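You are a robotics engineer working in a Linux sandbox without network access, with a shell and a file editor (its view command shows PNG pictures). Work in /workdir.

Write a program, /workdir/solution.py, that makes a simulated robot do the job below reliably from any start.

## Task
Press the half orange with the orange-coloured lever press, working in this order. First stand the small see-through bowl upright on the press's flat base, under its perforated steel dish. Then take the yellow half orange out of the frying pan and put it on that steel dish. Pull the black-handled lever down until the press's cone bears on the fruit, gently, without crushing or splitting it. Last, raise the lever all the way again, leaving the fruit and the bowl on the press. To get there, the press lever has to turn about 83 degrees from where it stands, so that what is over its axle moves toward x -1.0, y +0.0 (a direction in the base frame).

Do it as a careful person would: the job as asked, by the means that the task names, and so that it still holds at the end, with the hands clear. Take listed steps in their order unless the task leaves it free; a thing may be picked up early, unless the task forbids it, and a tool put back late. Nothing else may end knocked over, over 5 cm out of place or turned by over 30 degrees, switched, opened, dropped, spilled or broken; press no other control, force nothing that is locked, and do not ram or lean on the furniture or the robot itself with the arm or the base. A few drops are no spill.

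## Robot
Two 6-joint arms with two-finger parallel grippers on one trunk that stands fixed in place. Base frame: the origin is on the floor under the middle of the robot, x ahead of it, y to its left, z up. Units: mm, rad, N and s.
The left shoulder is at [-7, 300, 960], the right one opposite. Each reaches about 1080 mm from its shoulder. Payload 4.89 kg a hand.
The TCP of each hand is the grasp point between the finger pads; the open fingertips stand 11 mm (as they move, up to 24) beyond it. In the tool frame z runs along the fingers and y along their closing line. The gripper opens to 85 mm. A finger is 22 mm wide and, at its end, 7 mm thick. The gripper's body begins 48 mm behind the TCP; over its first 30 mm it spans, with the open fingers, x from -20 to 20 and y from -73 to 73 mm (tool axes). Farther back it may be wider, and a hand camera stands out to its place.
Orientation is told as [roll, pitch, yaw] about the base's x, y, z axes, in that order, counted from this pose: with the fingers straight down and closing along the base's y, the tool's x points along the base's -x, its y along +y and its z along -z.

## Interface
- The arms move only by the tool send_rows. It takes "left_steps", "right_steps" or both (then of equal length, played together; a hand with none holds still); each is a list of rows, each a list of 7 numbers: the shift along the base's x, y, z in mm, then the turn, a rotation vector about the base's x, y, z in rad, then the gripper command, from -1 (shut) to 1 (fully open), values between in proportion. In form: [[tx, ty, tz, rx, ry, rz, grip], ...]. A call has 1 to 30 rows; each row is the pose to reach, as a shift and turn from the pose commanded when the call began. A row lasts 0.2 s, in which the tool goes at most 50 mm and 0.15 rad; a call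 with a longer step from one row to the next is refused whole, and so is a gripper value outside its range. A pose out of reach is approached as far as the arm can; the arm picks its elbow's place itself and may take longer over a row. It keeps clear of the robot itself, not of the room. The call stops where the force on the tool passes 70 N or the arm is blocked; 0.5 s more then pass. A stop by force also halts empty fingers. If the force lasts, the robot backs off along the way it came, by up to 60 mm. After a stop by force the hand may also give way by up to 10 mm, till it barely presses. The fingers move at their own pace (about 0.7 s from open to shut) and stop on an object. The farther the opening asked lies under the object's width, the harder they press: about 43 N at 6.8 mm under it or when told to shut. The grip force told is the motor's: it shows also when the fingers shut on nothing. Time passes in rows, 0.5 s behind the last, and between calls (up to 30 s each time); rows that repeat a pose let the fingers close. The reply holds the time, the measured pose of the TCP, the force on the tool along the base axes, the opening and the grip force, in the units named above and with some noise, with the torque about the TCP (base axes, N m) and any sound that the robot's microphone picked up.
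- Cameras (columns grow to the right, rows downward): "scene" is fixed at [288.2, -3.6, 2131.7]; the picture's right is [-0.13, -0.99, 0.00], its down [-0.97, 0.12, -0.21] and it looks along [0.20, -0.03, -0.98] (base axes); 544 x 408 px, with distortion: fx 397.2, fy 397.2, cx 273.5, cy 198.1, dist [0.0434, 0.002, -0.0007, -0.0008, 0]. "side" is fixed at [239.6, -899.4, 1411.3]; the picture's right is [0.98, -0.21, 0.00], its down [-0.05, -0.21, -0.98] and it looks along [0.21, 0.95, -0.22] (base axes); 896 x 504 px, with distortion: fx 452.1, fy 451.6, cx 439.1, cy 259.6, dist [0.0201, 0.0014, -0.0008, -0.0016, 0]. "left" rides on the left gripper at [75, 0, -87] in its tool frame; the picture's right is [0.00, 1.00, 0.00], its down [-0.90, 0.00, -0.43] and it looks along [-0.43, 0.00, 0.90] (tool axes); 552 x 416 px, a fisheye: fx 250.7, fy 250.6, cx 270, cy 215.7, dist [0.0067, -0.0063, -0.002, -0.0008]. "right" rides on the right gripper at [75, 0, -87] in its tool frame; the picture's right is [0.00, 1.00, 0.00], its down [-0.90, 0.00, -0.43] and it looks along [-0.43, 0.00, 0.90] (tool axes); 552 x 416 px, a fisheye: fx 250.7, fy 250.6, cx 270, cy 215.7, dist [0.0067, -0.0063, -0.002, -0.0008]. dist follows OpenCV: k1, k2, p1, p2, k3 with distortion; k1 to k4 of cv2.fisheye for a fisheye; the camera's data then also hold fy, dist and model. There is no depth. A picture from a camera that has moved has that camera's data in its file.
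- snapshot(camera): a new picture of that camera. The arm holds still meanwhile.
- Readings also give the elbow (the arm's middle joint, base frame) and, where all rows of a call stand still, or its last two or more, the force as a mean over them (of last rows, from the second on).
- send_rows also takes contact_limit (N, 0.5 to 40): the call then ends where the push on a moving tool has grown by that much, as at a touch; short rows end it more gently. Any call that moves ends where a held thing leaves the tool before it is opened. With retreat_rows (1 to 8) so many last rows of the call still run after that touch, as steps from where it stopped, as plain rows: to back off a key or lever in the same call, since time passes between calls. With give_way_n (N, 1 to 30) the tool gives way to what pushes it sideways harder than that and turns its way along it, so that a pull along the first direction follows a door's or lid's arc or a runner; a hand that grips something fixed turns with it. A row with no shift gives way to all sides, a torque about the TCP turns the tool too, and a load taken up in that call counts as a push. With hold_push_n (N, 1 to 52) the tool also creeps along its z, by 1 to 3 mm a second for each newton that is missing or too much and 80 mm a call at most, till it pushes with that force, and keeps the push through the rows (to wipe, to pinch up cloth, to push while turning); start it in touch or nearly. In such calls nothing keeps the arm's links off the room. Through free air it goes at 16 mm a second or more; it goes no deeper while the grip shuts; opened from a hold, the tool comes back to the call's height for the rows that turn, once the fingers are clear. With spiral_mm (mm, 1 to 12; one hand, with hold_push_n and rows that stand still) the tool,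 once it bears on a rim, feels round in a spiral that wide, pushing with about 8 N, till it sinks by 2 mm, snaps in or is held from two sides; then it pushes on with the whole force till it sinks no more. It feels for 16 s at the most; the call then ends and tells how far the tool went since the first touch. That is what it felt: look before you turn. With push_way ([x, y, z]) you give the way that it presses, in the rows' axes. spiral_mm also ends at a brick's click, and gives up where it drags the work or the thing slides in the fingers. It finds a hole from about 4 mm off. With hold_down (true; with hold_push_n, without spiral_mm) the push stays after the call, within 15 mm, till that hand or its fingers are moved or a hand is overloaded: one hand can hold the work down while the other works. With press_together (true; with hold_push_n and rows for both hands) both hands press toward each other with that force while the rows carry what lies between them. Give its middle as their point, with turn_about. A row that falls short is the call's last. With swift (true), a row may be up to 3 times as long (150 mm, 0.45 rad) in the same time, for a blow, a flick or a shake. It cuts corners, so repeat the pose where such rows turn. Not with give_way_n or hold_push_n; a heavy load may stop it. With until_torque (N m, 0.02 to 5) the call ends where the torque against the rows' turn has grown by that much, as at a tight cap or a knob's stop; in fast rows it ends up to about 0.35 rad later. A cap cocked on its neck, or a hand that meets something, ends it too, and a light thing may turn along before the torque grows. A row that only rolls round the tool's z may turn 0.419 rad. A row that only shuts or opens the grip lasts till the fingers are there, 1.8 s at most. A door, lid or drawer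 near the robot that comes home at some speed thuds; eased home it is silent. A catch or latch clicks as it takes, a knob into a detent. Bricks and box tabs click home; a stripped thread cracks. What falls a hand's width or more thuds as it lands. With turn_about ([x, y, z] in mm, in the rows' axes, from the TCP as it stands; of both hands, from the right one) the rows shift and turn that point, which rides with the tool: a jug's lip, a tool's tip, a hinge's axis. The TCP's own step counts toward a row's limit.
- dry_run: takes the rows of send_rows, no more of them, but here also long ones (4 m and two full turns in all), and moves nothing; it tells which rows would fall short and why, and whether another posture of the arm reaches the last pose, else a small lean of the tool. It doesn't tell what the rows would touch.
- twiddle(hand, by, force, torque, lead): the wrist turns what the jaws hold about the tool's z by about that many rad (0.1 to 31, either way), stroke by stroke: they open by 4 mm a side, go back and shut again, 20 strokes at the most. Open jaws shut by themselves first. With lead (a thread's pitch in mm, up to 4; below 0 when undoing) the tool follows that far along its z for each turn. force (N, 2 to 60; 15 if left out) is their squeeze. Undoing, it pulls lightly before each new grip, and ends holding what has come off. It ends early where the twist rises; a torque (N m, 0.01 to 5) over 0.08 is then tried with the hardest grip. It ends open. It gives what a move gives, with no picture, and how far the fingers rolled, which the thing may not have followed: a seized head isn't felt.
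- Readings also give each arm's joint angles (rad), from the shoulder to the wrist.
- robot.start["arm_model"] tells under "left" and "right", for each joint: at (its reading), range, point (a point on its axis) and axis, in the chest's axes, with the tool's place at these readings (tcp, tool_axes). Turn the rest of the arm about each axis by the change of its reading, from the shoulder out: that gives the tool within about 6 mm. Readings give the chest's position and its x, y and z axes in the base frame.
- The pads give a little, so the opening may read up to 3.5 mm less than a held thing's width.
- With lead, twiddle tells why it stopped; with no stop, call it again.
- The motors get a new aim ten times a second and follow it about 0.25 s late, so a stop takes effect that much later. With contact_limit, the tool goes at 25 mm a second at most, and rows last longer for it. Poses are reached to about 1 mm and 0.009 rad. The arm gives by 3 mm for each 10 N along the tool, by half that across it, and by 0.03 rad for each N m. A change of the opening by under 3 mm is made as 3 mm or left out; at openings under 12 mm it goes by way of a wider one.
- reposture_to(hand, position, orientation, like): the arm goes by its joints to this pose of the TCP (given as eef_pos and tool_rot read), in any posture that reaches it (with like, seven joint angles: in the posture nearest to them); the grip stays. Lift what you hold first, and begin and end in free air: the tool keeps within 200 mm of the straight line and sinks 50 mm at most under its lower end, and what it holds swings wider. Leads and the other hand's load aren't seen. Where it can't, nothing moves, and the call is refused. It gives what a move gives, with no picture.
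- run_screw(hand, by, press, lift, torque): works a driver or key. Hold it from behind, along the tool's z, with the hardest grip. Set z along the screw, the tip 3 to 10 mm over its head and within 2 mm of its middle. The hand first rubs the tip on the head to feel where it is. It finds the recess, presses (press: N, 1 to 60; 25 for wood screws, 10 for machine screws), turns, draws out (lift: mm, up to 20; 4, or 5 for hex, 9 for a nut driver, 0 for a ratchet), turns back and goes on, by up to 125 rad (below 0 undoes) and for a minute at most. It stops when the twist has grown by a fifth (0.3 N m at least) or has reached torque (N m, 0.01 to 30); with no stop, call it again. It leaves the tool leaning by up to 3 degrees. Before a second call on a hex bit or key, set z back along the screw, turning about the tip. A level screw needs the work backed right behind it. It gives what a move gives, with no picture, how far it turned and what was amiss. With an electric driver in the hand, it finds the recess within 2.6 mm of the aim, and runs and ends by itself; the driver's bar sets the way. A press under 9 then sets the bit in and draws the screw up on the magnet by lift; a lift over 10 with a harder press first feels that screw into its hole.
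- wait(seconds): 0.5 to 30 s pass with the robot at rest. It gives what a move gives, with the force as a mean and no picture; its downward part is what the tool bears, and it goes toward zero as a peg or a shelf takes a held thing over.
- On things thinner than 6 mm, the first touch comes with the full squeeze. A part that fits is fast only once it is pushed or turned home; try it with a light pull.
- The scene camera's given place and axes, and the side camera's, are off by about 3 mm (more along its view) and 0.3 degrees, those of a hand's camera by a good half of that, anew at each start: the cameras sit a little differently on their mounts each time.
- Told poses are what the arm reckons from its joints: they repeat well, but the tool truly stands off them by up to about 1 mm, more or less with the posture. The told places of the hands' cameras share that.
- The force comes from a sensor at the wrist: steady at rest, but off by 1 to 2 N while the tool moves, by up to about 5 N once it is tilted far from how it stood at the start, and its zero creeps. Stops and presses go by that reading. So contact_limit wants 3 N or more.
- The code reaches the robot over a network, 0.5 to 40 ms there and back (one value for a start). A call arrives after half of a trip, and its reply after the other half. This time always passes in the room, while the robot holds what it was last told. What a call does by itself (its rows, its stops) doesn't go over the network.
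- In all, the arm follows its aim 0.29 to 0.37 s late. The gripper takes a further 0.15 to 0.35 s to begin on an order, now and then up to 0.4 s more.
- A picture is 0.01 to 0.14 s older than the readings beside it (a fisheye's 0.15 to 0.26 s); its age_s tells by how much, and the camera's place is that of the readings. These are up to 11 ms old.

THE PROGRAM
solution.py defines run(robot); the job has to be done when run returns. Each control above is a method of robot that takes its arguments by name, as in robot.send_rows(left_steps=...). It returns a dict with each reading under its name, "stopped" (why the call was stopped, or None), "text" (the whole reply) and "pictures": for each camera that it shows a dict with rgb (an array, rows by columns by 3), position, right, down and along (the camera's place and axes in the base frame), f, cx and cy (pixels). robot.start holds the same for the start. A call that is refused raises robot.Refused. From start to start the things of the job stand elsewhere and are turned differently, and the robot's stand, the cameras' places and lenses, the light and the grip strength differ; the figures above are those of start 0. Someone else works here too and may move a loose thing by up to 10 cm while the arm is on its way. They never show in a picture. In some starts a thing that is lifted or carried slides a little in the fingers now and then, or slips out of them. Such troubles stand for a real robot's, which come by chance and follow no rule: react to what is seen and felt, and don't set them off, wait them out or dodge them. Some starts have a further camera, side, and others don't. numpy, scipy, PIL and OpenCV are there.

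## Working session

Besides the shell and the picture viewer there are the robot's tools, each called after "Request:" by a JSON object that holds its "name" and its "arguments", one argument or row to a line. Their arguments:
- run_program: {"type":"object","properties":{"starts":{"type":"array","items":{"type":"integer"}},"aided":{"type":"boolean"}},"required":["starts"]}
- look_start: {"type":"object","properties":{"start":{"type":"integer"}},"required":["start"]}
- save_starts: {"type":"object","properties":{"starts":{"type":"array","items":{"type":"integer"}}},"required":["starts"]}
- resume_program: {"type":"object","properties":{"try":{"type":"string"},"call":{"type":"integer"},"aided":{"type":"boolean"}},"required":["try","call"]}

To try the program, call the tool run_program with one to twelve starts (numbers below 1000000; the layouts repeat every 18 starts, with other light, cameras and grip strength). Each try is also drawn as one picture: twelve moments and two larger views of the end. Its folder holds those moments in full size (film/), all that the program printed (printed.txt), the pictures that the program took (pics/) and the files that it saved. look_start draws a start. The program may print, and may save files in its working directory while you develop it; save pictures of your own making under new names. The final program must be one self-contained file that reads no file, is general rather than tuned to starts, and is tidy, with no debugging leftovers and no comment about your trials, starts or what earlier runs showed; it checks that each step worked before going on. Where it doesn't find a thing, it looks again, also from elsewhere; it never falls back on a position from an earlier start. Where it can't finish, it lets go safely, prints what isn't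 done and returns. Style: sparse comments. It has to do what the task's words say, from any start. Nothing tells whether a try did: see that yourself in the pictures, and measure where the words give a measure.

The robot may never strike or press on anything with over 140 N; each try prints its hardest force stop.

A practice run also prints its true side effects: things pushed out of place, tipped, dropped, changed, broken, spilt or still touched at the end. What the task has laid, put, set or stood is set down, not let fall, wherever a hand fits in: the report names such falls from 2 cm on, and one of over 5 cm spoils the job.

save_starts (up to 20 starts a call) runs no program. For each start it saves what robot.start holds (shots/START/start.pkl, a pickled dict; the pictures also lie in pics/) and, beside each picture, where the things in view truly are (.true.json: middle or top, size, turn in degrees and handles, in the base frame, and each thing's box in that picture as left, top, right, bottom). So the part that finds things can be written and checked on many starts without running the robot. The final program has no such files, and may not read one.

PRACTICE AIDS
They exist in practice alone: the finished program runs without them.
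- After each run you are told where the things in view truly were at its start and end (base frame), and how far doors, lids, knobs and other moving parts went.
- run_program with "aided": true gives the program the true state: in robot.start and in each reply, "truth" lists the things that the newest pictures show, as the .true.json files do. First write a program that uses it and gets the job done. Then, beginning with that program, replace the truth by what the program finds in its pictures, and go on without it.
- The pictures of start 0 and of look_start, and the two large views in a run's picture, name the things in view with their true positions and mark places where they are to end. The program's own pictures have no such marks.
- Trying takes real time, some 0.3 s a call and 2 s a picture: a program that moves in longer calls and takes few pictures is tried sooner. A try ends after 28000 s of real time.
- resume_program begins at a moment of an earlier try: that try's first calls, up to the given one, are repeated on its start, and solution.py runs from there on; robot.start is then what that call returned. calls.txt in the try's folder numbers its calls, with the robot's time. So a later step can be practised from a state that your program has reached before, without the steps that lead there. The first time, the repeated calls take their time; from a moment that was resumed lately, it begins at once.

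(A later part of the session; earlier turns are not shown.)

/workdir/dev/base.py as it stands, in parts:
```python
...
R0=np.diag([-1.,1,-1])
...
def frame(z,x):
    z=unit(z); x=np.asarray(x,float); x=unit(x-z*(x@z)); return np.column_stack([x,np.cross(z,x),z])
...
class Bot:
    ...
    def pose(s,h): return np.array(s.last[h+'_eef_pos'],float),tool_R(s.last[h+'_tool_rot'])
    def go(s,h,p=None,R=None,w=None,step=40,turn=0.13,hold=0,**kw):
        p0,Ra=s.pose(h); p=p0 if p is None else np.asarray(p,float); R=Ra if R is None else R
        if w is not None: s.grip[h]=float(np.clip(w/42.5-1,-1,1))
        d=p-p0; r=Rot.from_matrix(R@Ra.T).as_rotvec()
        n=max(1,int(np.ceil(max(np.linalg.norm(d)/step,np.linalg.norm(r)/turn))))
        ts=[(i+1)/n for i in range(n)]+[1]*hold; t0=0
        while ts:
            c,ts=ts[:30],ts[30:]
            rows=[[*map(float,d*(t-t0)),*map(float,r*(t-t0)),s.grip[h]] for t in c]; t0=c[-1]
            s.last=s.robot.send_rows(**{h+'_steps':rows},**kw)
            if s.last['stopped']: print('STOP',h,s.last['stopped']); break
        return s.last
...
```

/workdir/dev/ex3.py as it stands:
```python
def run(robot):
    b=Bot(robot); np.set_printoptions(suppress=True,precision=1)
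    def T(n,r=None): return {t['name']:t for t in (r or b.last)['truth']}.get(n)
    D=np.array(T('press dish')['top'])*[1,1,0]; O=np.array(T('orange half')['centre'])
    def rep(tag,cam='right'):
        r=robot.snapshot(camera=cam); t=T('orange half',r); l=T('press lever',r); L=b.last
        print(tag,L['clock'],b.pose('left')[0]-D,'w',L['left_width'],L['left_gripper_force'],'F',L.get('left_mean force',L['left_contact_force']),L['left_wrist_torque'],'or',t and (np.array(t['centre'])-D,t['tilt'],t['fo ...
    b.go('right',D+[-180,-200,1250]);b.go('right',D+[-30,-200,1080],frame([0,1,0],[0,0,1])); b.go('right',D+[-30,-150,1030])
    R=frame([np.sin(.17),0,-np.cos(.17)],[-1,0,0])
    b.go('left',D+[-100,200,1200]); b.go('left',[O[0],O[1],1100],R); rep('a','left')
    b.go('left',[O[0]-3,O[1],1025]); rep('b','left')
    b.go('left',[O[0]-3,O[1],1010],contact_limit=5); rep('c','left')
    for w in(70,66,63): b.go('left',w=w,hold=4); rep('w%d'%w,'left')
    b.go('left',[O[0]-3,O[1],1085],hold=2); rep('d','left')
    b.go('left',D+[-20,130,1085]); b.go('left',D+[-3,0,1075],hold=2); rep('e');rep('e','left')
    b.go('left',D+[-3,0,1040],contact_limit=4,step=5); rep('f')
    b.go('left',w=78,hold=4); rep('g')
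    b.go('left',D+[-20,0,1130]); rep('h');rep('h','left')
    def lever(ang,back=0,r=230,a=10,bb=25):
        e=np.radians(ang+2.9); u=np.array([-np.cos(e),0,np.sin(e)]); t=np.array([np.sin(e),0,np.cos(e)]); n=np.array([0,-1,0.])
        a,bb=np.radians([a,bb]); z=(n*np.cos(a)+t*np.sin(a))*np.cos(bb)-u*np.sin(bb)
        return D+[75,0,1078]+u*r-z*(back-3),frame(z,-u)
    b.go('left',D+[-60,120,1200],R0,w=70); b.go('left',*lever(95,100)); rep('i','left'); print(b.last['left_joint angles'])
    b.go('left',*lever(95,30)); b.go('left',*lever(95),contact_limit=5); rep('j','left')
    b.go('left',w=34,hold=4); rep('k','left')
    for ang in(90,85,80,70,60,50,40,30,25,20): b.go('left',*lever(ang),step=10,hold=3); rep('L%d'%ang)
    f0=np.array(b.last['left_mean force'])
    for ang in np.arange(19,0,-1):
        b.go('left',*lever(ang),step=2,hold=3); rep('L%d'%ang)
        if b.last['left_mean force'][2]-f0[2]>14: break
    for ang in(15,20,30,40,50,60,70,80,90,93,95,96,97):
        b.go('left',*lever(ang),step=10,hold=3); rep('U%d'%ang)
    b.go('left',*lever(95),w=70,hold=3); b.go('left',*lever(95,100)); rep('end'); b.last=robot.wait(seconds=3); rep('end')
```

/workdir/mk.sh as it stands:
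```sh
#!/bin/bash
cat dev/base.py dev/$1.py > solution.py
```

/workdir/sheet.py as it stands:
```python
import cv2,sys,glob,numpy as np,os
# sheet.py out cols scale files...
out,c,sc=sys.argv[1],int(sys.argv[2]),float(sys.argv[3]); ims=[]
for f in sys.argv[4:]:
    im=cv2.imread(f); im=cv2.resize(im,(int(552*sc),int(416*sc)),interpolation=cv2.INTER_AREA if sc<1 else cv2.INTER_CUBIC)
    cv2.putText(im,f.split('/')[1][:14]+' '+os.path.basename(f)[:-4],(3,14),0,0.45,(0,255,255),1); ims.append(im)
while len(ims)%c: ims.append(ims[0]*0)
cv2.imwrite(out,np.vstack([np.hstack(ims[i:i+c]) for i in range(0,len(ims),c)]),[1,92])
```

```bash
cd /workdir; head -34 runs/004_start0/printed.txt | cut -c1-190;  ls runs/004_start0/pics/*.png | xargs -n1 basename | head -24| tr '\n' ' '; python3 sheet.py v/a.jpg 3 0.8 $(ls runs/004_start0/pics/*_{right,left}.png | sort | grep -v 000_ | sed -n '1p;3p;6p;7p;8p;9p;10p;14p;16p')
```

```text
a 11.6 [ 110.   275.  1100.4] w 85.1 0.1 F [0.6, 0.3, 0.3] [-0.03, 0.08, 0.01] or (array([ 110.,  275., 1005.]), 0, [989.0, 1022.0]) lev 95.0
b 12.7 [ 107.   275.2 1024.7] w 85.1 0.0 F [0.3, 0.0, 0.3] [-0.04, 0.03, 0.0] or (array([ 110.,  275., 1005.]), 0, [989.0, 1022.0]) lev 95.0
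c 14.0 [ 106.7  274.4 1009.6] w 85.1 0.1 F [0.3, 0.4, 0.5] [-0.06, 0.07, 0.01] or (array([ 110.,  275., 1005.]), 0, [989.0, 1022.0]) lev 95.0
w70 16.2 [ 106.9  274.9 1009.9] w 70.4 0.0 F [0.41, 0.23, 0.44] [-0.01, 0.07, 0.01] or (array([ 110.,  275., 1005.]), 0, [989.0, 1022.0]) lev 95.0
w66 18.1 [ 106.9  274.9 1009.9] w 66.4 0.1 F [0.44, 0.21, 0.48] [-0.03, 0.07, 0.01] or (array([ 110.,  275., 1005.]), 0, [989.0, 1022.0]) lev 95.0
w63 19.8 [ 106.8  275.  1010.2] w 64.4 3.6 F [0.39, 0.45, 0.99] [0.03, 0.06, 0.02] or (array([ 110.,  275., 1005.]), 0, [989.0, 1022.0]) lev 95.0
d 21.3 [ 106.9  274.7 1084.9] w 64.4 3.6 F [0.13, 0.21, -0.1] [-0.03, 0.08, 0.01] or (array([ 110.,  275., 1080.]), 0, [1064.0, 1097.0]) lev 95.0
STOP left stopped in row 4 (left hand): the held thing left the tool; the commanded pose is now the measured one
e 24.5 [  -4.3    7.6 1075. ] w 63.2 0.1 F [0.7, 0.4, 0.6] [-0.07, 0.14, 0.0] or (array([ -8.,  62., 890.]), 0, [874.0, 907.0]) lev 95.0
e 24.5 [  -4.3    7.6 1075. ] w 63.2 0.1 F [0.7, 0.4, 0.6] [-0.07, 0.14, 0.0] or (array([ -8.,  62., 890.]), 0, [874.0, 907.0]) lev 95.0
STOP left stopped in row 8 (left hand): the force on the tool changed by as much as was asked; the commanded pose now lies on the row's line, as far along as the tool got
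f 26.6 [  -3.7    2.1 1051.8] w 63.2 0.1 F [0.3, -1.4, 1.8] [-0.06, 0.06, 0.0] or (array([ -8.,  62., 890.]), 0, [874.0, 907.0]) lev 95.0
g 28.7 [  -3.3    3.2 1052.6] w 78.5 0.1 F [1.07, -0.58, 1.68] [0.01, 0.1, 0.03] or (array([ -8.,  62., 890.]), 0, [874.0, 907.0]) lev 95.0
h 29.9 [ -20.6    0.3 1129.2] w 77.9 0.1 F [0.2, 0.3, 0.3] [-0.05, 0.05, -0.04] or (array([ -8.,  62., 890.]), 0, [874.0, 907.0]) lev 95.0
h 29.9 [ -20.6    0.3 1129.2] w 77.9 0.1 F [0.2, 0.3, 0.3] [-0.05, 0.05, -0.04] or (array([ -8.,  62., 890.]), 0, [874.0, 907.0]) lev 95.0
i 34.7 [  98.2   86.5 1348.1] w 70.0 0.1 F [-1.5, 1.7, 0.1] [-0.15, -0.09, 0.16] or (array([ -8.,  62., 890.]), 0, [874.0, 907.0]) lev 95.0
[0.248, 0.318, 0.0, 1.162, 2.093, 0.576, -0.724]
j 37.9 [ 107.    -3.3 1304.4] w 70.0 0.1 F [-1.6, 2.4, -0.5] [-0.24, -0.06, 0.16] or (array([ -8.,  62., 890.]), 0, [874.0, 907.0]) lev 95.0
k 40.2 [ 106.8   -3.2 1304.4] w 34.0 0.1 F [-1.6, 2.12, -0.4] [-0.19, -0.06, 0.18] or (array([ -8.,  62., 890.]), 0, [874.0, 907.0]) lev 95.0
L90 42.0 [  86.5   -2.  1306.9] w 34.4 1.1 F [-0.54, 2.51, -0.27] [-0.12, -0.02, 0.15] or (array([ -8.,  62., 890.]), 0, [874.0, 907.0]) lev 91.2
L85 43.7 [  67.2   -3.3 1306.2] w 34.0 0.5 F [-0.72, 2.37, 0.01] [-0.11, -0.02, 0.12] or (array([ -8.,  62., 890.]), 0, [874.0, 907.0]) lev 86.3
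L80 45.6 [  48.    -2.2 1305.8] w 34.4 0.6 F [-0.52, 2.33, -0.06] [-0.11, -0.01, 0.09] or (array([ -8.,  62., 890.]), 0, [874.0, 907.0]) lev 81.5
L70 47.9 [   7.8   -3.1 1296.7] w 34.0 0.1 F [-1.15, 2.54, 0.41] [-0.11, 0.0, 0.09] or (array([ -8.,  62., 890.]), 0, [874.0, 907.0]) lev 71.2
L60 50.1 [ -28.7   -2.1 1281.7] w 34.0 0.0 F [-1.04, 2.48, 0.63] [-0.03, 0.03, 0.04] or (array([ -8.,  62., 890.]), 0, [874.0, 907.0]) lev 61.3
L50 52.2 [ -62.5   -2.8 1259.9] w 34.4 0.0 F [-1.65, 2.76, 0.53] [0.01, 0.08, 0.04] or (array([ -8.,  62., 890.]), 0, [874.0, 907.0]) lev 49.4
L40 54.3 [ -92.7   -2.9 1234.4] w 34.4 0.3 F [-1.51, 2.99, 0.23] [0.0, 0.09, -0.02] or (array([ -8.,  62., 890.]), 0, [874.0, 907.0]) lev 39.4
L30 56.4 [-116.3   -2.2 1202.3] w 34.4 0.2 F [-1.58, 3.14, 0.26] [0.06, 0.09, -0.04] or (array([ -8.,  62., 890.]), 0, [874.0, 907.0]) lev 29.4
L25 58.2 [-127.4   -3.  1185.3] w 34.4 0.5 F [-2.17, 2.88, 0.22] [0.13, 0.14, 0.0] or (array([ -8.,  62., 890.]), 0, [874.0, 907.0]) lev 24.3
L20 59.9 [-135.6   -3.1 1167.5] w 34.4 1.6 F [-1.43, 2.93, -0.13] [0.17, 0.15, 0.01] or (array([ -8.,  62., 890.]), 0, [874.0, 907.0]) lev 19.3
L19 61.8 [-137.3   -2.8 1163.6] w 34.4 0.8 F [-1.54, 2.78, 0.49] [0.12, 0.16, -0.04] or (array([ -8.,  62., 890.]), 0, [874.0, 907.0]) lev 18.4
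L18 63.5 [-137.5   -2.7 1160.4] w 34.4 1.6 F [-1.86, 2.95, -0.72] [0.18, 0.16, -0.03] or (array([ -8.,  62., 890.]), 0, [874.0, 907.0]) lev 17.5
L17 65.5 [-140.1   -2.7 1156. ] w 34.4 1.1 F [-0.65, 2.44, 0.02] [0.22, 0.14, -0.06] or (array([ -8.,  62., 890.]), 0, [874.0, 907.0]) lev 16.3
L16 67.2 [-141.7   -2.5 1152.5] w 34.4 0.7 F [-1.68, 2.86, 0.42] [0.18, 0.2, -0.02] or (array([ -8.,  62., 890.]), 0, [874.0, 907.0]) lev 15.4
L15 68.9 [-141.9   -2.4 1148.9] w 34.4 0.4 F [-1.39, 2.87, 0.54] [0.21, 0.15, -0.05] or (array([ -8.,  62., 890.]), 0, [874.0, 907.0]) lev 14.5
000_left.png 000_right.png 000_scene.png 000_side.png 008_left.png 010_left.png 012_left.png 014_left.png 017_left.png 019_left.png 021_left.png 025_right.png 026_left.png 028_right.png 030_right.png 033_right.png 034_left.png 037_left.png 041_left.png 043_left.png 046_right.png 048_right.png 050_right.png 053_right.png xargs: basename: terminated by signal 13
```

View /workdir/v/a.jpg

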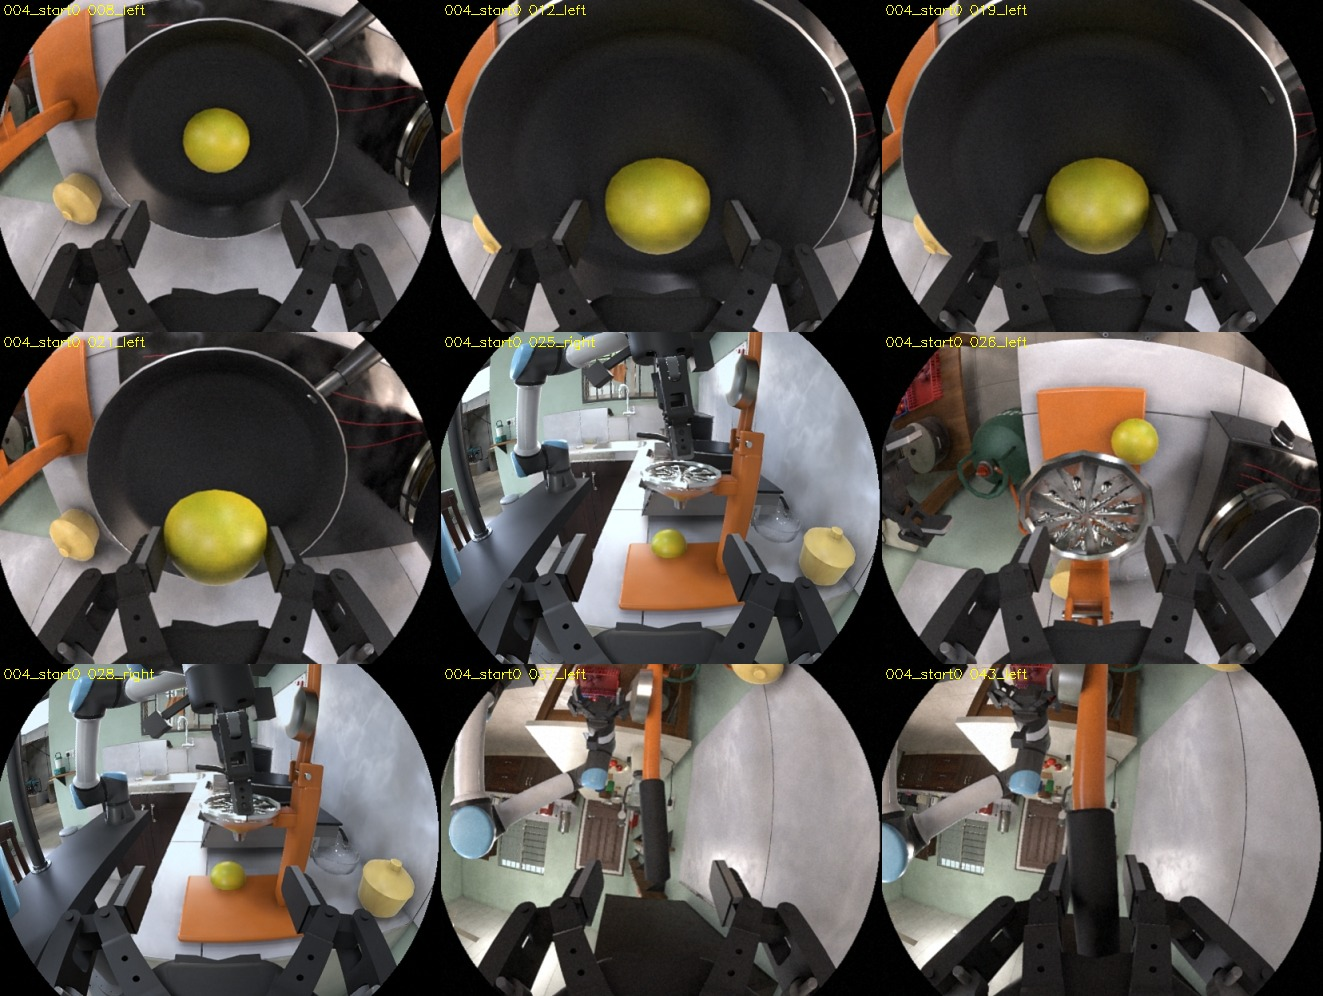

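```bash
cd /workdir; python3 - <<'E'
s=open('dev/ex3.py').read()
s=s.replace("for w in(70,66,63)","for w in(63,61,59,57,54)")
s=s.replace("for ang in(90,85,80,70,60,50,40,30,25,20)","for ang in(80,65,50,35,20)")
s=s.replace("np.arange(19,0,-1)","np.arange(18,0,-.5)").replace("-f0[2]>14","-f0[2]>16")
s=s.replace("for ang in(15,20,30,40,50,60,70,80,90,93,95,96,97)","for ang in(20,35,50,65,80,95,96)")
s=s.replace("rep('i','left'); print(b.last['left_joint angles'])","").replace("; rep('j','left')","").replace("; rep('k','left')","")
s=s.replace("'or',t and (np.array(t['centre'])-D,t['tilt'],t['foot_top_z'])","'or',t and (np.array(t['centre'])-D).tolist()+[t['tilt']]")
open('dev/ex3.py','w').write(s)
E
./mk.sh ex3
```

```text
(no output)
```

Request:
{"name": "run_program", "arguments": {
  "starts": [0],
  "aided": true
}}

```text
start 0: the program ran to its end; ended at 141 s after 139 calls; force stops 0; side effects: orange half was dropped, not set down; orange half was let fall 6 cm into its place; picture: runs/005_start0/film.png
truly, at the start (base frame, mm): clear bowl middle [787.0, -49.0, 883.0], turned 98.0 degrees; press foot top [535.0, -160.0, 874.0], turned -90.0 degrees; orange half middle [650.0, 115.0, 1005.0], turned 0.0 degrees; press dish top [540.0, -160.0, 1032.0], turned -90.0 degrees; press lever middle [627.0, -160.0, 1221.0], turned to 95.0 degrees (shut 0.0, open 95.0); ginger root middle [663.0, -289.0, 1574.0], turned 60.0 degrees; steel plate middle [700.0, -300.0, 1570.0], turned 0.0 degrees; yellow-rimmed sieve middle [700.0, -334.0, 1610.0], turned -90.0 degrees
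truly, at the end (base frame, mm): clear bowl middle [787.0, -49.0, 883.0], turned 98.0 degrees; press foot top [535.0, -160.0, 874.0], turned -90.0 degrees; orange half middle [652.0, 115.0, 1005.0], turned 0.0 degrees; press dish top [540.0, -160.0, 1032.0], turned -90.0 degrees; press lever middle [627.0, -160.0, 1221.0], turned to 95.0 degrees (shut 0.0, open 95.0); citrus press middle [555.0, -160.0, 976.0], turned -90.0 degrees; ginger root middle [663.0, -289.0, 1574.0], turned 60.0 degrees; steel plate middle [700.0, -300.0, 1570.0], turned 0.0 degrees; yellow-rimmed sieve middle [700.0, -334.0, 1610.0], turned -90.0 degrees; salt bowl lid middle [822.0, -195.0, 939.0], turned 0.0 degrees; salt bowl middle [822.0, -195.0, 891.0], turned 0.0 degrees; frying pan middle [592.0, 162.0, 1016.0], turned 141.0 degrees
truly, parts that move: press lever turns from 0 (shut) to 95 (open) degrees: 95 at the start, -0 to 95 on the way, 95 at the end; right stove knob turns from 0 (shut) to 160 (open) degrees: 0 at the start, 0 to 0 on the way, 0 at the end
.19, 0.01] or [112.0, 275.0, 1005.0, 0] lev 5.4
L5 100.7 [-152.    -2.6 1112. ] w 34.0 1.1 F [-1.36, 3.6, -0.29] [0.13, 0.15, -0.03] or [112.0, 275.0, 1005.0, 0] lev 4.9
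L5 102.4 [-151.    -2.8 1109.4] w 34.0 1.4 F [-2.07, 3.18, -0.14] [0.24, 0.2, -0.01] or [112.0, 275.0, 1005.0, 0] lev 4.3
L4 104.0 [-152.1   -2.9 1108.1] w 34.0 1.1 F [-0.77, 3.06, -0.07] [0.23, 0.18, 0.0] or [112.0, 275.0, 1005.0, 0] lev 3.9
L4 105.7 [-152.3   -2.6 1106.1] w 34.0 0.6 F [-1.63, 3.19, 0.2] [0.22, 0.16, -0.01] or [112.0, 275.0, 1005.0, 0] lev 3.4
L3 107.4 [-152.3   -2.8 1103.9] w 34.0 1.2 F [-1.82, 3.36, 0.37] [0.22, 0.18, 0.0] or [112.0, 275.0, 1005.0, 0] lev 2.9
L3 108.9 [-152.8   -2.6 1101.5] w 34.0 0.8 F [-1.73, 2.78, 0.21] [0.22, 0.19, 0.0] or [112.0, 275.0, 1005.0, 0] lev 2.3
L2 110.4 [-152.    -2.9 1100.2] w 34.0 1.3 F [-1.82, 3.09, -0.3] [0.22, 0.17, 0.05] or [112.0, 275.0, 1005.0, 0] lev 2.0
L2 112.2 [-152.9   -2.8 1098.8] w 34.0 0.1 F [-0.56, 2.79, 0.0] [0.23, 0.19, -0.01] or [112.0, 275.0, 1005.0, 0] lev 1.6
L1 113.9 [-153.    -3.  1095.7] w 34.0 1.3 F [-1.43, 2.67, 0.07] [0.23, 0.2, -0.03] or [112.0, 275.0, 1005.0, 0] lev 0.8
L1 115.4 [-152.8   -2.1 1093.9] w 34.0 1.1 F [-1.73, 2.95, 0.15] [0.22, 0.2, 0.02] or [112.0, 275.0, 1005.0, 0] lev 0.4
L0 117.1 [-153.7   -3.  1092.3] w 33.7 0.0 F [-0.87, 3.45, 1.08] [0.25, 0.18, -0.02] or [112.0, 275.0, 1005.0, 0] lev -0.0
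U20 120.0 [-135.6   -2.5 1166.7] w 34.0 1.3 F [-0.99, 1.99, -2.44] [0.06, 0.11, 0.01] or [112.0, 275.0, 1005.0, 0] lev 19.2
U35 122.8 [-104.9   -2.9 1219.6] w 34.0 1.5 F [-2.13, 1.22, -2.01] [-0.01, 0.1, 0.06] or [112.0, 275.0, 1005.0, 0] lev 34.6
U50 125.3 [ -62.8   -2.5 1259.9] w 34.0 1.2 F [-2.97, 0.82, -1.55] [-0.09, 0.03, 0.1] or [112.0, 275.0, 1005.0, 0] lev 49.3
U65 128.0 [ -10.9   -2.2 1290.7] w 34.0 1.2 F [-2.69, 1.19, -0.99] [-0.11, -0.01, 0.11] or [112.0, 275.0, 1005.0, 0] lev 64.5
U80 130.5 [  47.2   -3.2 1305.3] w 33.7 0.0 F [-2.22, 1.66, -0.14] [-0.05, -0.04, 0.18] or [112.0, 275.0, 1005.0, 0] lev 79.5
U95 133.1 [ 106.7   -2.6 1304. ] w 33.7 0.1 F [-2.48, 1.64, -0.02] [-0.12, -0.08, 0.27] or [112.0, 275.0, 1005.0, 0] lev 94.5
U96 134.6 [ 109.6   -2.9 1304.6] w 34.4 2.3 F [-6.64, 1.47, -1.2] [-0.2, -0.05, 0.27] or [112.0, 275.0, 1005.0, 0] lev 95.0
end 137.4 [  97.5   86.7 1348.9] w 70.4 0.1 F [-1.6, 2.3, -0.5] [-0.2, -0.08, 0.19] or [112.0, 275.0, 1005.0, 0] lev 95.0
end 141.0 [  96.6   86.8 1348.7] w 70.4 0.0 F [-1.5, 1.76, -0.54] [-0.21, -0.04, 0.2] or [112.0, 275.0, 1005.0, 0] lev 95.0
```

```bash
cd /workdir; head -13 runs/005_start0/printed.txt | cut -c1-190
```

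```text
a 11.6 [ 110.1  275.5 1100. ] w 85.1 0.1 F [0.5, 0.2, 0.0] [-0.02, 0.07, 0.01] or [110.0, 275.0, 1005.0, 0] lev 95.0
b 12.7 [ 107.   274.8 1024.9] w 85.1 0.1 F [0.2, 0.1, 0.2] [-0.04, 0.01, 0.01] or [110.0, 275.0, 1005.0, 0] lev 95.0
c 14.1 [ 107.   275.2 1010. ] w 85.1 0.0 F [0.3, 0.5, 0.6] [-0.09, 0.07, 0.0] or [110.0, 275.0, 1005.0, 0] lev 95.0
w63 16.2 [ 106.9  275.2 1010.2] w 64.4 3.5 F [0.35, 0.46, 0.98] [-0.06, 0.07, -0.01] or [110.0, 275.0, 1005.0, 0] lev 95.0
w61 18.1 [ 106.9  275.2 1010.4] w 63.2 10.1 F [0.23, 0.54, 1.28] [-0.09, 0.09, 0.0] or [110.0, 275.0, 1005.0, 0] lev 95.0
w59 20.2 [ 106.8  275.2 1010.5] w 62.5 13.9 F [0.32, 0.57, 2.97] [-0.1, 0.08, -0.01] or [110.0, 275.0, 1005.0, 0] lev 95.0
w57 22.4 [ 106.9  274.9 1010.5] w 61.9 21.9 F [0.32, 0.61, 3.34] [-0.08, 0.09, -0.01] or [110.0, 275.0, 1005.0, 0] lev 95.0
w54 24.3 [ 106.8  274.9 1010.9] w 59.2 23.1 F [0.34, 0.67, 3.44] [-0.09, 0.1, -0.01] or [110.0, 275.0, 1005.0, 0] lev 95.0
STOP left stopped in row 4 (left hand): the held thing left the tool; the commanded pose is now the measured one
d 25.7 [ 107.2  274.7 1084.3] w 54.7 0.1 F [-0.09, 0.45, 0.61] [0.0, 0.1, 0.0] or [112.0, 275.0, 1005.0, 0] lev 95.0
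e 29.3 [  -3.4    0.2 1074.6] w 54.7 0.0 F [1.0, -0.16, 0.73] [-0.1, 0.13, 0.0] or [112.0, 275.0, 1005.0, 0] lev 95.0
e 29.3 [  -3.4    0.2 1074.6] w 54.7 0.0 F [1.0, -0.16, 0.73] [-0.1, 0.13, 0.0] or [112.0, 275.0, 1005.0, 0] lev 95.0
STOP left stopped in row 7 (left hand): the force on the tool changed by as much as was asked; the commanded pose now lies on the row's line, as far along as the tool got
```

```bash
cd /workdir; cat > dev/ex4.py <<'E'
def run(robot):
    b=Bot(robot); np.set_printoptions(suppress=True,precision=1)
    def T(n,r=None): return {t['name']:t for t in (r or b.last)['truth']}.get(n)
    D=np.array(T('press dish')['top'])*[1,1,0]; O=np.array(T('orange half')['centre'])
    b.go('left',D+[-100,200,1200]); b.go('left',[O[0],O[1],1100],R0)
    def st():
        L=b.last; t=T('orange half',robot.snapshot(camera='left'))
        return '(z%.1f w%.1f f%.1f Fz%.1f o%.0f t%d)'%(b.pose('left')[0][2],L['left_width'],L['left_gripper_force'],L.get('left_mean force',L['left_contact_force'])[2],t['foot_top_z'][0],t['tilt'])
    for lean,w,dz in((0,62,0),(0,59,0),(0,50,0),(0,0,0),(0,62,2),(0,59,2),(0,0,2),(.17,61,0),(.6,61,0)):
        O=np.array(T('orange half',robot.snapshot(camera='left'))['centre'])
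        R=frame([np.sin(lean),0,-np.cos(lean)],[-1,0,0]); xy=O[:2]+[-19*np.sin(lean)+(11*np.cos(lean)*-1 if lean>.3 else 0)*-0,0]
        b.go('left',[*xy,1035],R,w=85); b.go('left',[*xy,1018]); b.go('left',w=71,hold=3)
        b.go('left',[*xy,995],contact_limit=3,step=1); z0=b.pose('left')[0][2]
        o=[st()]; b.go('left',[*xy,z0+1.5+dz],hold=2); o.append(st())
        b.go('left',w=w,hold=4); o.append(st())
        b.go('left',[*xy,z0+14],step=3,hold=1); o.append(st())
        for i in range(2): b.last=robot.wait(seconds=4); o.append(st())
        print(lean,w,dz,*o)
        b.go('left',[*xy,z0+4],step=3); b.go('left',w=85,hold=3); b.go('left',[*xy,1040])
E
sed -i "s/print('STOP',h,s.last\['stopped'\])/print('STOP',h,s.last['stopped'][28:60])/" dev/base.py; ./mk.sh ex4
```

```text
(no output)
```

Request:
{"name": "run_program", "arguments": {
  "starts": [4],
  "aided": true
}}

```text
start 4: the program ran to its end; ended at 238 s after 173 calls; force stops 0; side effects: none; picture: runs/006_start4/film.png
truly, at the start (base frame, mm): clear bowl middle [775.0, -1.0, 883.0], turned 1.0 degrees; press foot top [485.0, -110.0, 874.0], turned -90.0 degrees; orange half middle [600.0, 165.0, 1005.0], turned 0.0 degrees; press dish top [490.0, -110.0, 1032.0], turned -90.0 degrees; press lever middle [577.0, -110.0, 1221.0], turned to 95.0 degrees (shut 0.0, open 95.0); ginger root middle [613.0, -239.0, 1574.0], turned 60.0 degrees; steel plate middle [650.0, -250.0, 1570.0], turned 0.0 degrees; yellow-rimmed sieve middle [650.0, -284.0, 1610.0], turned -90.0 degrees
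truly, at the end (base frame, mm): clear bowl middle [775.0, -1.0, 883.0], turned 1.0 degrees; press foot top [485.0, -110.0, 874.0], turned -90.0 degrees; orange half middle [600.0, 166.0, 1005.0], turned 0.0 degrees; press dish top [490.0, -110.0, 1032.0], turned -90.0 degrees; press lever middle [577.0, -110.0, 1221.0], turned to 95.0 degrees (shut 0.0, open 95.0); frying pan middle [543.0, 213.0, 1016.0], turned 141.0 degrees; right stove knob middle [425.0, 205.0, 911.0], turned to 0.0 degrees (shut 0.0, open 160.0); citrus press middle [505.0, -110.0, 976.0], turned -90.0 degrees; ginger root middle [613.0, -239.0, 1574.0], turned 60.0 degrees; steel plate middle [650.0, -250.0, 1570.0], turned 0.0 degrees; yellow-rimmed sieve middle [650.0, -284.0, 1610.0], turned -90.0 degrees; salt bowl lid middle [772.0, -145.0, 939.0], turned 0.0 degrees; salt bowl middle [772.0, -145.0, 891.0], turned 0.0 degrees; black pot middle [605.0, 592.0, 1044.0], turned 55.0 degrees; glass pot lid middle [605.0, 592.0, 1123.0], turned 0.0 degrees
truly, parts that move: press lever turns from 0 (shut) to 95 (open) degrees: 95 at the start, 95 to 95 on the way, 95 at the end; right stove knob turns from 0 (shut) to 160 (open) degrees: 0 at the start, 0 to 0 on the way, 0 at the end
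STOP left ): the force on the tool changed
0 62 0 (z1004.7 w71.2 f0.7 Fz0.7 o989 t0) (z1006.3 w71.2 f0.1 Fz-0.3 o989 t0) (z1006.8 w64.8 f7.7 Fz0.9 o989 t0) (z1018.4 w64.8 f7.2 Fz-1.2 o1001 t0) (z1018.3 w64.8 f7.9 Fz-1.3 o1000 t0) (z1018.3 w64.8 f7.9 Fz-1.3 o1000 t0)
STOP left ): the force on the tool changed
0 59 0 (z1004.8 w71.2 f0.0 Fz0.8 o989 t0) (z1005.7 w71.2 f0.1 Fz0.4 o989 t0) (z1007.2 w63.6 f17.8 Fz2.3 o989 t0) (z1017.9 w63.6 f17.7 Fz-1.6 o1000 t0) (z1017.9 w63.6 f17.7 Fz-1.6 o1000 t0) (z1017.9 w63.6 f17.9 Fz-1.6 o1000 t0)
STOP left ): the force on the tool changed
0 50 0 (z1004.6 w71.2 f0.3 Fz0.7 o989 t0) (z1006.3 w71.2 f0.1 Fz0.1 o989 t0) (z1007.7 w61.2 f39.6 Fz2.6 o989 t0) (z1016.7 w61.2 f37.3 Fz-1.2 o998 t0) (z1016.7 w61.2 f37.9 Fz-1.1 o998 t0) (z1016.7 w61.2 f37.8 Fz-1.1 o998 t0)
STOP left ): the force on the tool changed
0 0 0 (z1004.8 w71.2 f0.4 Fz0.5 o989 t0) (z1005.9 w71.2 f0.1 Fz-0.0 o989 t0) (z1008.0 w60.8 f39.6 Fz3.5 o989 t0) (z1016.8 w60.8 f38.7 Fz-1.4 o998 t0) (z1016.7 w60.8 f38.6 Fz-1.3 o998 t0) (z1016.7 w60.8 f38.5 Fz-1.3 o998 t0)
STOP left ): the force on the tool changed
0 62 2 (z1004.9 w71.2 f0.0 Fz0.5 o989 t0) (z1007.9 w71.2 f0.0 Fz-0.3 o989 t0) (z1009.1 w63.6 f3.9 Fz0.7 o989 t0) (z1018.3 w63.6 f3.3 Fz-1.5 o998 t0) (z1018.2 w63.6 f3.1 Fz-1.1 o998 t0) (z1018.2 w63.6 f3.4 Fz-1.1 o998 t0)
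STOP left ): the force on the tool changed
0 59 2 (z1004.6 w71.2 f0.1 Fz0.4 o989 t0) (z1007.9 w71.2 f0.1 Fz-0.6 o989 t0) (z1008.3 w62.3 f10.4 Fz-0.1 o989 t0) (z1018.6 w62.3 f10.3 Fz-1.1 o999 t0) (z1018.6 w62.3 f10.2 Fz-1.2 o999 t0) (z1018.6 w62.3 f9.9 Fz-1.2 o999 t0)
STOP left ): the force on the tool changed
0 0 2 (z1005.1 w71.2 f0.1 Fz0.1 o989 t0) (z1008.3 w71.2 f0.0 Fz-0.5 o989 t0) (z1009.1 w60.4 f36.7 Fz1.5 o989 t0) (z1018.1 w60.4 f36.6 Fz-1.7 o998 t0) (z1018.0 w60.4 f36.2 Fz-1.7 o998 t0) (z1018.0 w60.4 f35.9 Fz-1.7 o998 t0)
STOP left ): the force on the tool changed
0.17 61 0 (z1006.7 w71.2 f0.4 Fz0.6 o989 t0) (z1007.5 w71.2 f0.1 Fz-0.4 o989 t0) (z1008.9 w62.9 f6.3 Fz2.0 o989 t0) (z1019.3 w62.9 f5.4 Fz-1.7 o999 t0) (z1019.3 w62.9 f5.3 Fz-1.6 o999 t0) (z1019.2 w62.9 f5.2 Fz-1.6 o999 t0)
STOP left ): the force on the tool changed
0.6 61 0 (z1008.0 w71.2 f0.5 Fz1.0 o989 t0) (z1009.6 w71.2 f0.0 Fz0.3 o989 t0) (z1010.7 w60.8 f8.0 Fz1.8 o989 t0) (z1021.3 w60.8 f8.1 Fz-1.3 o1000 t0) (z1021.4 w60.8 f7.6 Fz-1.2 o1000 t0) (z1021.3 w60.8 f8.0 Fz-1.1 o1000 t0)
```

Request:
{"name": "run_program", "arguments": {
  "starts": [0],
  "aided": true
}}

```text
start 0: the program ran to its end; ended at 241 s after 173 calls; force stops 0; side effects: orange half broken; picture: runs/007_start0/film.png
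truly, at the start (base frame, mm): clear bowl middle [787.0, -49.0, 883.0], turned 98.0 degrees; press foot top [535.0, -160.0, 874.0], turned -90.0 degrees; orange half middle [650.0, 115.0, 1005.0], turned 0.0 degrees; press dish top [540.0, -160.0, 1032.0], turned -90.0 degrees; press lever middle [627.0, -160.0, 1221.0], turned to 95.0 degrees (shut 0.0, open 95.0); ginger root middle [663.0, -289.0, 1574.0], turned 60.0 degrees; steel plate middle [700.0, -300.0, 1570.0], turned 0.0 degrees; yellow-rimmed sieve middle [700.0, -334.0, 1610.0], turned -90.0 degrees
truly, at the end (base frame, mm): clear bowl middle [787.0, -49.0, 883.0], turned 98.0 degrees; press foot top [535.0, -160.0, 874.0], turned -90.0 degrees; orange half middle [651.0, 114.0, 1005.0], turned 0.0 degrees; press dish top [540.0, -160.0, 1032.0], turned -90.0 degrees; press lever middle [627.0, -160.0, 1221.0], turned to 95.0 degrees (shut 0.0, open 95.0); frying pan middle [595.0, 157.0, 1016.0], turned 141.0 degrees; right stove knob middle [475.0, 155.0, 911.0], turned to 0.0 degrees (shut 0.0, open 160.0); citrus press middle [555.0, -160.0, 976.0], turned -90.0 degrees; ginger root middle [663.0, -289.0, 1574.0], turned 60.0 degrees; salt bowl lid middle [822.0, -195.0, 939.0], turned 0.0 degrees; salt bowl middle [822.0, -195.0, 891.0], turned 0.0 degrees; steel plate middle [700.0, -300.0, 1570.0], turned 0.0 degrees; yellow-rimmed sieve middle [700.0, -334.0, 1610.0], turned -90.0 degrees; black pot middle [655.0, 542.0, 1044.0], turned 55.0 degrees; glass pot lid middle [655.0, 542.0, 1123.0], turned 0.0 degrees
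truly, parts that move: press lever turns from 0 (shut) to 95 (open) degrees: 95 at the start, 95 to 95 on the way, 95 at the end; right stove knob turns from 0 (shut) to 160 (open) degrees: 0 at the start, 0 to 0 on the way, 0 at the end
STOP left ): the force on the tool changed
0 62 0 (z1004.9 w71.3 f0.3 Fz0.5 o989 t0) (z1005.9 w71.3 f0.1 Fz-0.5 o989 t0) (z1007.0 w64.4 f10.4 Fz1.8 o989 t0) (z1018.2 w64.4 f10.3 Fz-1.3 o1000 t0) (z1018.1 w64.4 f10.1 Fz-1.1 o1000 t0) (z1018.1 w64.4 f10.0 Fz-1.0 o1000 t0)
STOP left ): the force on the tool changed
0 59 0 (z1004.9 w71.3 f0.4 Fz0.8 o989 t0) (z1005.8 w71.3 f0.0 Fz-0.3 o989 t0) (z1007.2 w63.5 f18.9 Fz2.0 o989 t0) (z1018.0 w63.2 f19.2 Fz-1.1 o1000 t0) (z1017.9 w63.2 f18.9 Fz-1.0 o999 t0) (z1017.9 w63.2 f19.0 Fz-1.1 o999 t0)
STOP left ): the force on the tool changed
0 50 0 (z1004.8 w71.3 f0.0 Fz0.5 o989 t0) (z1005.9 w71.3 f0.0 Fz0.0 o989 t0) (z1008.6 w57.6 f36.6 Fz3.7 o990 t0) (z1016.3 w57.2 f33.4 Fz-0.9 o997 t0) (z1016.2 w56.9 f34.0 Fz-0.9 o997 t0) (z1016.2 w56.9 f33.6 Fz-0.9 o997 t0)
STOP left ): the force on the tool changed
0 0 0 (z1004.9 w71.3 f0.3 Fz1.0 o989 t0) (z1006.1 w71.3 f0.1 Fz0.2 o989 t0) (z1009.2 w54.7 f39.7 Fz4.8 o989 t0) (z1016.2 w54.4 f37.8 Fz-1.1 o996 t0) (z1016.2 w54.4 f37.0 Fz-1.1 o996 t0) (z1016.2 w54.4 f37.1 Fz-1.2 o996 t0)
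STOP left ): the force on the tool changed
0 62 2 (z1004.9 w71.3 f0.0 Fz0.4 o989 t0) (z1008.1 w71.3 f0.0 Fz0.0 o989 t0) (z1008.1 w61.9 f0.1 Fz-0.0 o989 t0) (z1019.1 w61.9 f0.0 Fz-0.4 o989 t0) (z1019.0 w61.9 f0.1 Fz-0.3 o989 t0) (z1019.1 w61.9 f0.0 Fz-0.3 o989 t0)
STOP left ): the force on the tool changed
0 59 2 (z1004.7 w71.3 f0.6 Fz1.0 o989 t0) (z1008.4 w71.3 f0.1 Fz0.0 o989 t0) (z1008.4 w59.2 f0.0 Fz-0.0 o989 t0) (z1018.9 w59.2 f0.0 Fz-0.2 o989 t0) (z1018.8 w59.2 f0.0 Fz-0.2 o989 t0) (z1018.8 w59.2 f0.0 Fz-0.3 o989 t0)
STOP left ): the force on the tool changed
0 0 2 (z1004.6 w71.3 f0.4 Fz0.8 o989 t0) (z1007.8 w71.3 f0.0 Fz0.1 o989 t0) (z1009.6 w53.6 f39.4 Fz2.3 o989 t0) (z1017.4 w53.6 f39.0 Fz-1.6 o997 t0) (z1017.3 w53.6 f37.9 Fz-1.5 o997 t0) (z1017.3 w53.6 f37.9 Fz-1.5 o997 t0)
STOP left ): the force on the tool changed
0.17 61 0 (z1006.3 w71.3 f0.3 Fz1.4 o989 t0) (z1007.8 w71.3 f0.1 Fz0.5 o989 t0) (z1009.0 w61.2 f0.3 Fz2.3 o989 t0) (z1019.1 w61.2 f0.1 Fz0.2 o989 t0) (z1019.0 w61.2 f0.0 Fz0.1 o989 t0) (z1019.0 w61.2 f0.2 Fz0.2 o989 t0)
STOP left ): the force on the tool changed
0.6 61 0 (z1007.9 w71.3 f0.4 Fz2.4 o989 t0) (z1009.3 w71.3 f0.2 Fz1.8 o989 t0) (z1010.3 w61.2 f0.4 Fz3.5 o989 t0) (z1021.3 w61.2 f0.1 Fz1.3 o989 t0) (z1021.2 w61.2 f0.1 Fz1.3 o989 t0) (z1021.2 w61.2 f0.1 Fz1.4 o989 t0)
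```

```bash
cd /workdir; python3 - <<'E'
s=open('dev/ex3.py').read()
i=s.index("    R=frame([np.sin(.17)"); j=s.index("    def lever(")
s=s[:i]+'''    R=frame([0,0,-1],[-np.cos(.87),np.sin(.87),0]); xy=O[:2]
    b.go('left',D+[-100,200,1200]); b.go('left',[*xy,1100],R); b.go('left',[*xy,1018]); b.go('left',w=71,hold=3)
    b.go('left',[*xy,995],contact_limit=3,step=1); z0=b.pose('left')[0][2]; b.go('left',[*xy,z0+1],hold=1)
    b.go('left',w=62,hold=4); rep('w','left')
    b.go('left',[*xy,1070],step=20); rep('d','left')
    b.go('left',D+[-20,130,1070],step=25); b.go('left',D+[-15,0,1070],step=25); b.go('left',D+[0,0,1065],hold=2); rep('e');rep('e','left')
    b.go('left',D+[0,0,1040],contact_limit=3,step=1); rep('f')
    b.go('left',w=76,hold=4); rep('g')
    b.go('left',D+[0,0,1085]);b.go('left',D+[-50,0,1130]); rep('h');rep('h','left')
'''+s[j:]
s=s.replace("np.arange(18,0,-.5)","np.arange(17,0,-.5)").replace("-f0[2]>16","-f0[2]>20").replace("'L%d'%ang","'L%.1f'%ang")
open('dev/ex3.py','w').write(s)
E
./mk.sh ex3
```

```text
(no output)
```

Request:
{"name": "run_program", "arguments": {
  "starts": [0],
  "aided": true
}}

```text
start 0: the program ran to its end; ended at 123 s after 106 calls; force stops 0; side effects: spilled 21 ml or g; something was spilt; picture: runs/008_start0/film.png
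truly, at the start (base frame, mm): clear bowl middle [787.0, -49.0, 883.0], turned 98.0 degrees; press foot top [535.0, -160.0, 874.0], turned -90.0 degrees; orange half middle [650.0, 115.0, 1005.0], turned 0.0 degrees; press dish top [540.0, -160.0, 1032.0], turned -90.0 degrees; press lever middle [627.0, -160.0, 1221.0], turned to 95.0 degrees (shut 0.0, open 95.0); ginger root middle [663.0, -289.0, 1574.0], turned 60.0 degrees; steel plate middle [700.0, -300.0, 1570.0], turned 0.0 degrees; yellow-rimmed sieve middle [700.0, -334.0, 1610.0], turned -90.0 degrees
truly, at the end (base frame, mm): clear bowl middle [787.0, -49.0, 883.0], turned 98.0 degrees; press foot top [535.0, -160.0, 874.0], turned -90.0 degrees; orange half middle [539.0, -160.0, 1048.0], turned 0.0 degrees; press dish top [540.0, -160.0, 1032.0], turned -90.0 degrees; press lever middle [627.0, -160.0, 1221.0], turned to 95.0 degrees (shut 0.0, open 95.0); citrus press middle [555.0, -160.0, 976.0], turned -90.0 degrees; ginger root middle [663.0, -289.0, 1574.0], turned 60.0 degrees; steel plate middle [700.0, -300.0, 1570.0], turned 0.0 degrees; yellow-rimmed sieve middle [700.0, -334.0, 1610.0], turned -90.0 degrees; salt bowl lid middle [822.0, -195.0, 939.0], turned 0.0 degrees; salt bowl middle [822.0, -195.0, 891.0], turned 0.0 degrees; frying pan middle [592.0, 162.0, 1016.0], turned 141.0 degrees
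truly, parts that move: press lever turns from 0 (shut) to 95 (open) degrees: 95 at the start, 8.1 to 95 on the way, 95 at the end; right stove knob turns from 0 (shut) to 160 (open) degrees: 0 at the start, 0 to 0 on the way, 0 at the end
.8] w 34.0 1.0 F [-1.04, 3.24, -0.11] [0.14, 0.15, -0.07] or [0.0, 0.0, 1048.0, 0] lev 10.8
L11.0 83.1 [-146.6   -3.3 1133.6] w 34.0 0.3 F [-1.14, 3.52, 0.92] [0.22, 0.16, -0.03] or [0.0, 0.0, 1048.0, 0] lev 10.5
L10.5 84.9 [-147.7   -2.1 1131.7] w 34.0 0.0 F [-0.77, 3.36, 1.5] [0.23, 0.17, -0.02] or [0.0, 0.0, 1048.0, 0] lev 10.2
L10.0 86.6 [-147.5   -3.2 1129.6] w 34.0 0.0 F [-0.95, 3.22, 1.17] [0.19, 0.12, 0.0] or [0.0, 0.0, 1048.0, 0] lev 10.2
L9.5 88.3 [-148.4   -2.8 1127.5] w 34.0 0.2 F [-0.89, 3.39, 1.28] [0.19, 0.14, -0.01] or [0.0, 0.0, 1048.0, 0] lev 10.2
L9.0 89.8 [-148.2   -2.8 1125.7] w 34.0 0.2 F [-0.76, 3.35, 1.5] [0.22, 0.17, -0.05] or [0.0, 0.0, 1048.0, 0] lev 10.2
L8.5 91.6 [-149.5   -2.2 1124.4] w 34.4 1.7 F [0.69, 3.32, 4.08] [0.19, 0.17, -0.01] or [0.0, 0.0, 1048.0, 0] lev 9.9
L8.0 93.3 [-149.7   -2.2 1122.9] w 34.4 1.9 F [-1.2, 3.11, 6.84] [0.21, 0.2, -0.01] or [0.0, 0.0, 1048.0, 0] lev 9.6
L7.5 95.0 [-150.    -2.6 1121. ] w 34.7 3.9 F [-0.45, 5.44, 10.42] [0.24, 0.26, -0.02] or [0.0, 0.0, 1048.0, 0] lev 9.1
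L7.0 96.7 [-150.5   -2.7 1119. ] w 35.6 7.2 F [-0.06, 5.48, 15.85] [0.33, 0.33, -0.05] or [0.0, 0.0, 1047.0, 0] lev 8.7
L6.5 98.5 [-150.5   -2.5 1117.8] w 36.0 8.4 F [0.22, 5.27, 19.02] [0.31, 0.37, -0.03] or [-1.0, 0.0, 1047.0, 0] lev 8.4
L6.0 100.2 [-150.5   -2.8 1116.1] w 36.4 11.8 F [1.46, 4.5, 24.9] [0.33, 0.44, -0.07] or [-1.0, 0.0, 1047.0, 0] lev 8.1
U20 102.7 [-135.8   -3.6 1158.2] w 34.4 1.7 F [-1.11, 1.88, -2.2] [0.11, 0.13, 0.02] or [-1.0, 0.0, 1048.0, 0] lev 17.1
U35 105.5 [-105.1   -2.8 1219.2] w 34.4 1.0 F [-2.16, 1.73, -1.84] [0.03, 0.1, -0.03] or [-1.0, 0.0, 1048.0, 0] lev 34.5
U50 108.0 [ -62.6   -2.3 1261. ] w 34.0 1.4 F [-2.3, 1.32, -1.43] [-0.04, 0.06, 0.06] or [-1.0, 0.0, 1048.0, 0] lev 49.5
U65 110.5 [ -10.9   -2.9 1290.4] w 34.0 1.1 F [-2.95, 1.19, -0.48] [-0.07, 0.05, 0.17] or [-1.0, 0.0, 1048.0, 0] lev 64.4
U80 113.0 [  47.1   -2.7 1305. ] w 34.0 0.3 F [-2.41, 1.86, -0.19] [-0.14, -0.02, 0.15] or [-1.0, 0.0, 1048.0, 0] lev 79.5
U95 115.6 [ 107.7   -2.6 1304. ] w 34.0 0.1 F [-2.47, 1.04, -0.25] [-0.14, -0.09, 0.23] or [-1.0, 0.0, 1048.0, 0] lev 94.7
U96 117.1 [ 109.6   -3.1 1304.5] w 34.4 1.8 F [-5.48, 2.25, -1.15] [-0.2, -0.07, 0.23] or [-1.0, 0.0, 1048.0, 0] lev 95.0
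end 119.9 [  97.    86.9 1349.3] w 70.4 0.1 F [-1.9, 2.2, -0.3] [-0.19, -0.09, 0.24] or [-1.0, 0.0, 1048.0, 0] lev 95.0
end 123.4 [  97.    86.6 1349.5] w 70.4 0.1 F [-1.74, 2.01, -0.4] [-0.17, -0.07, 0.23] or [-1.0, 0.0, 1048.0, 0] lev 95.0
```

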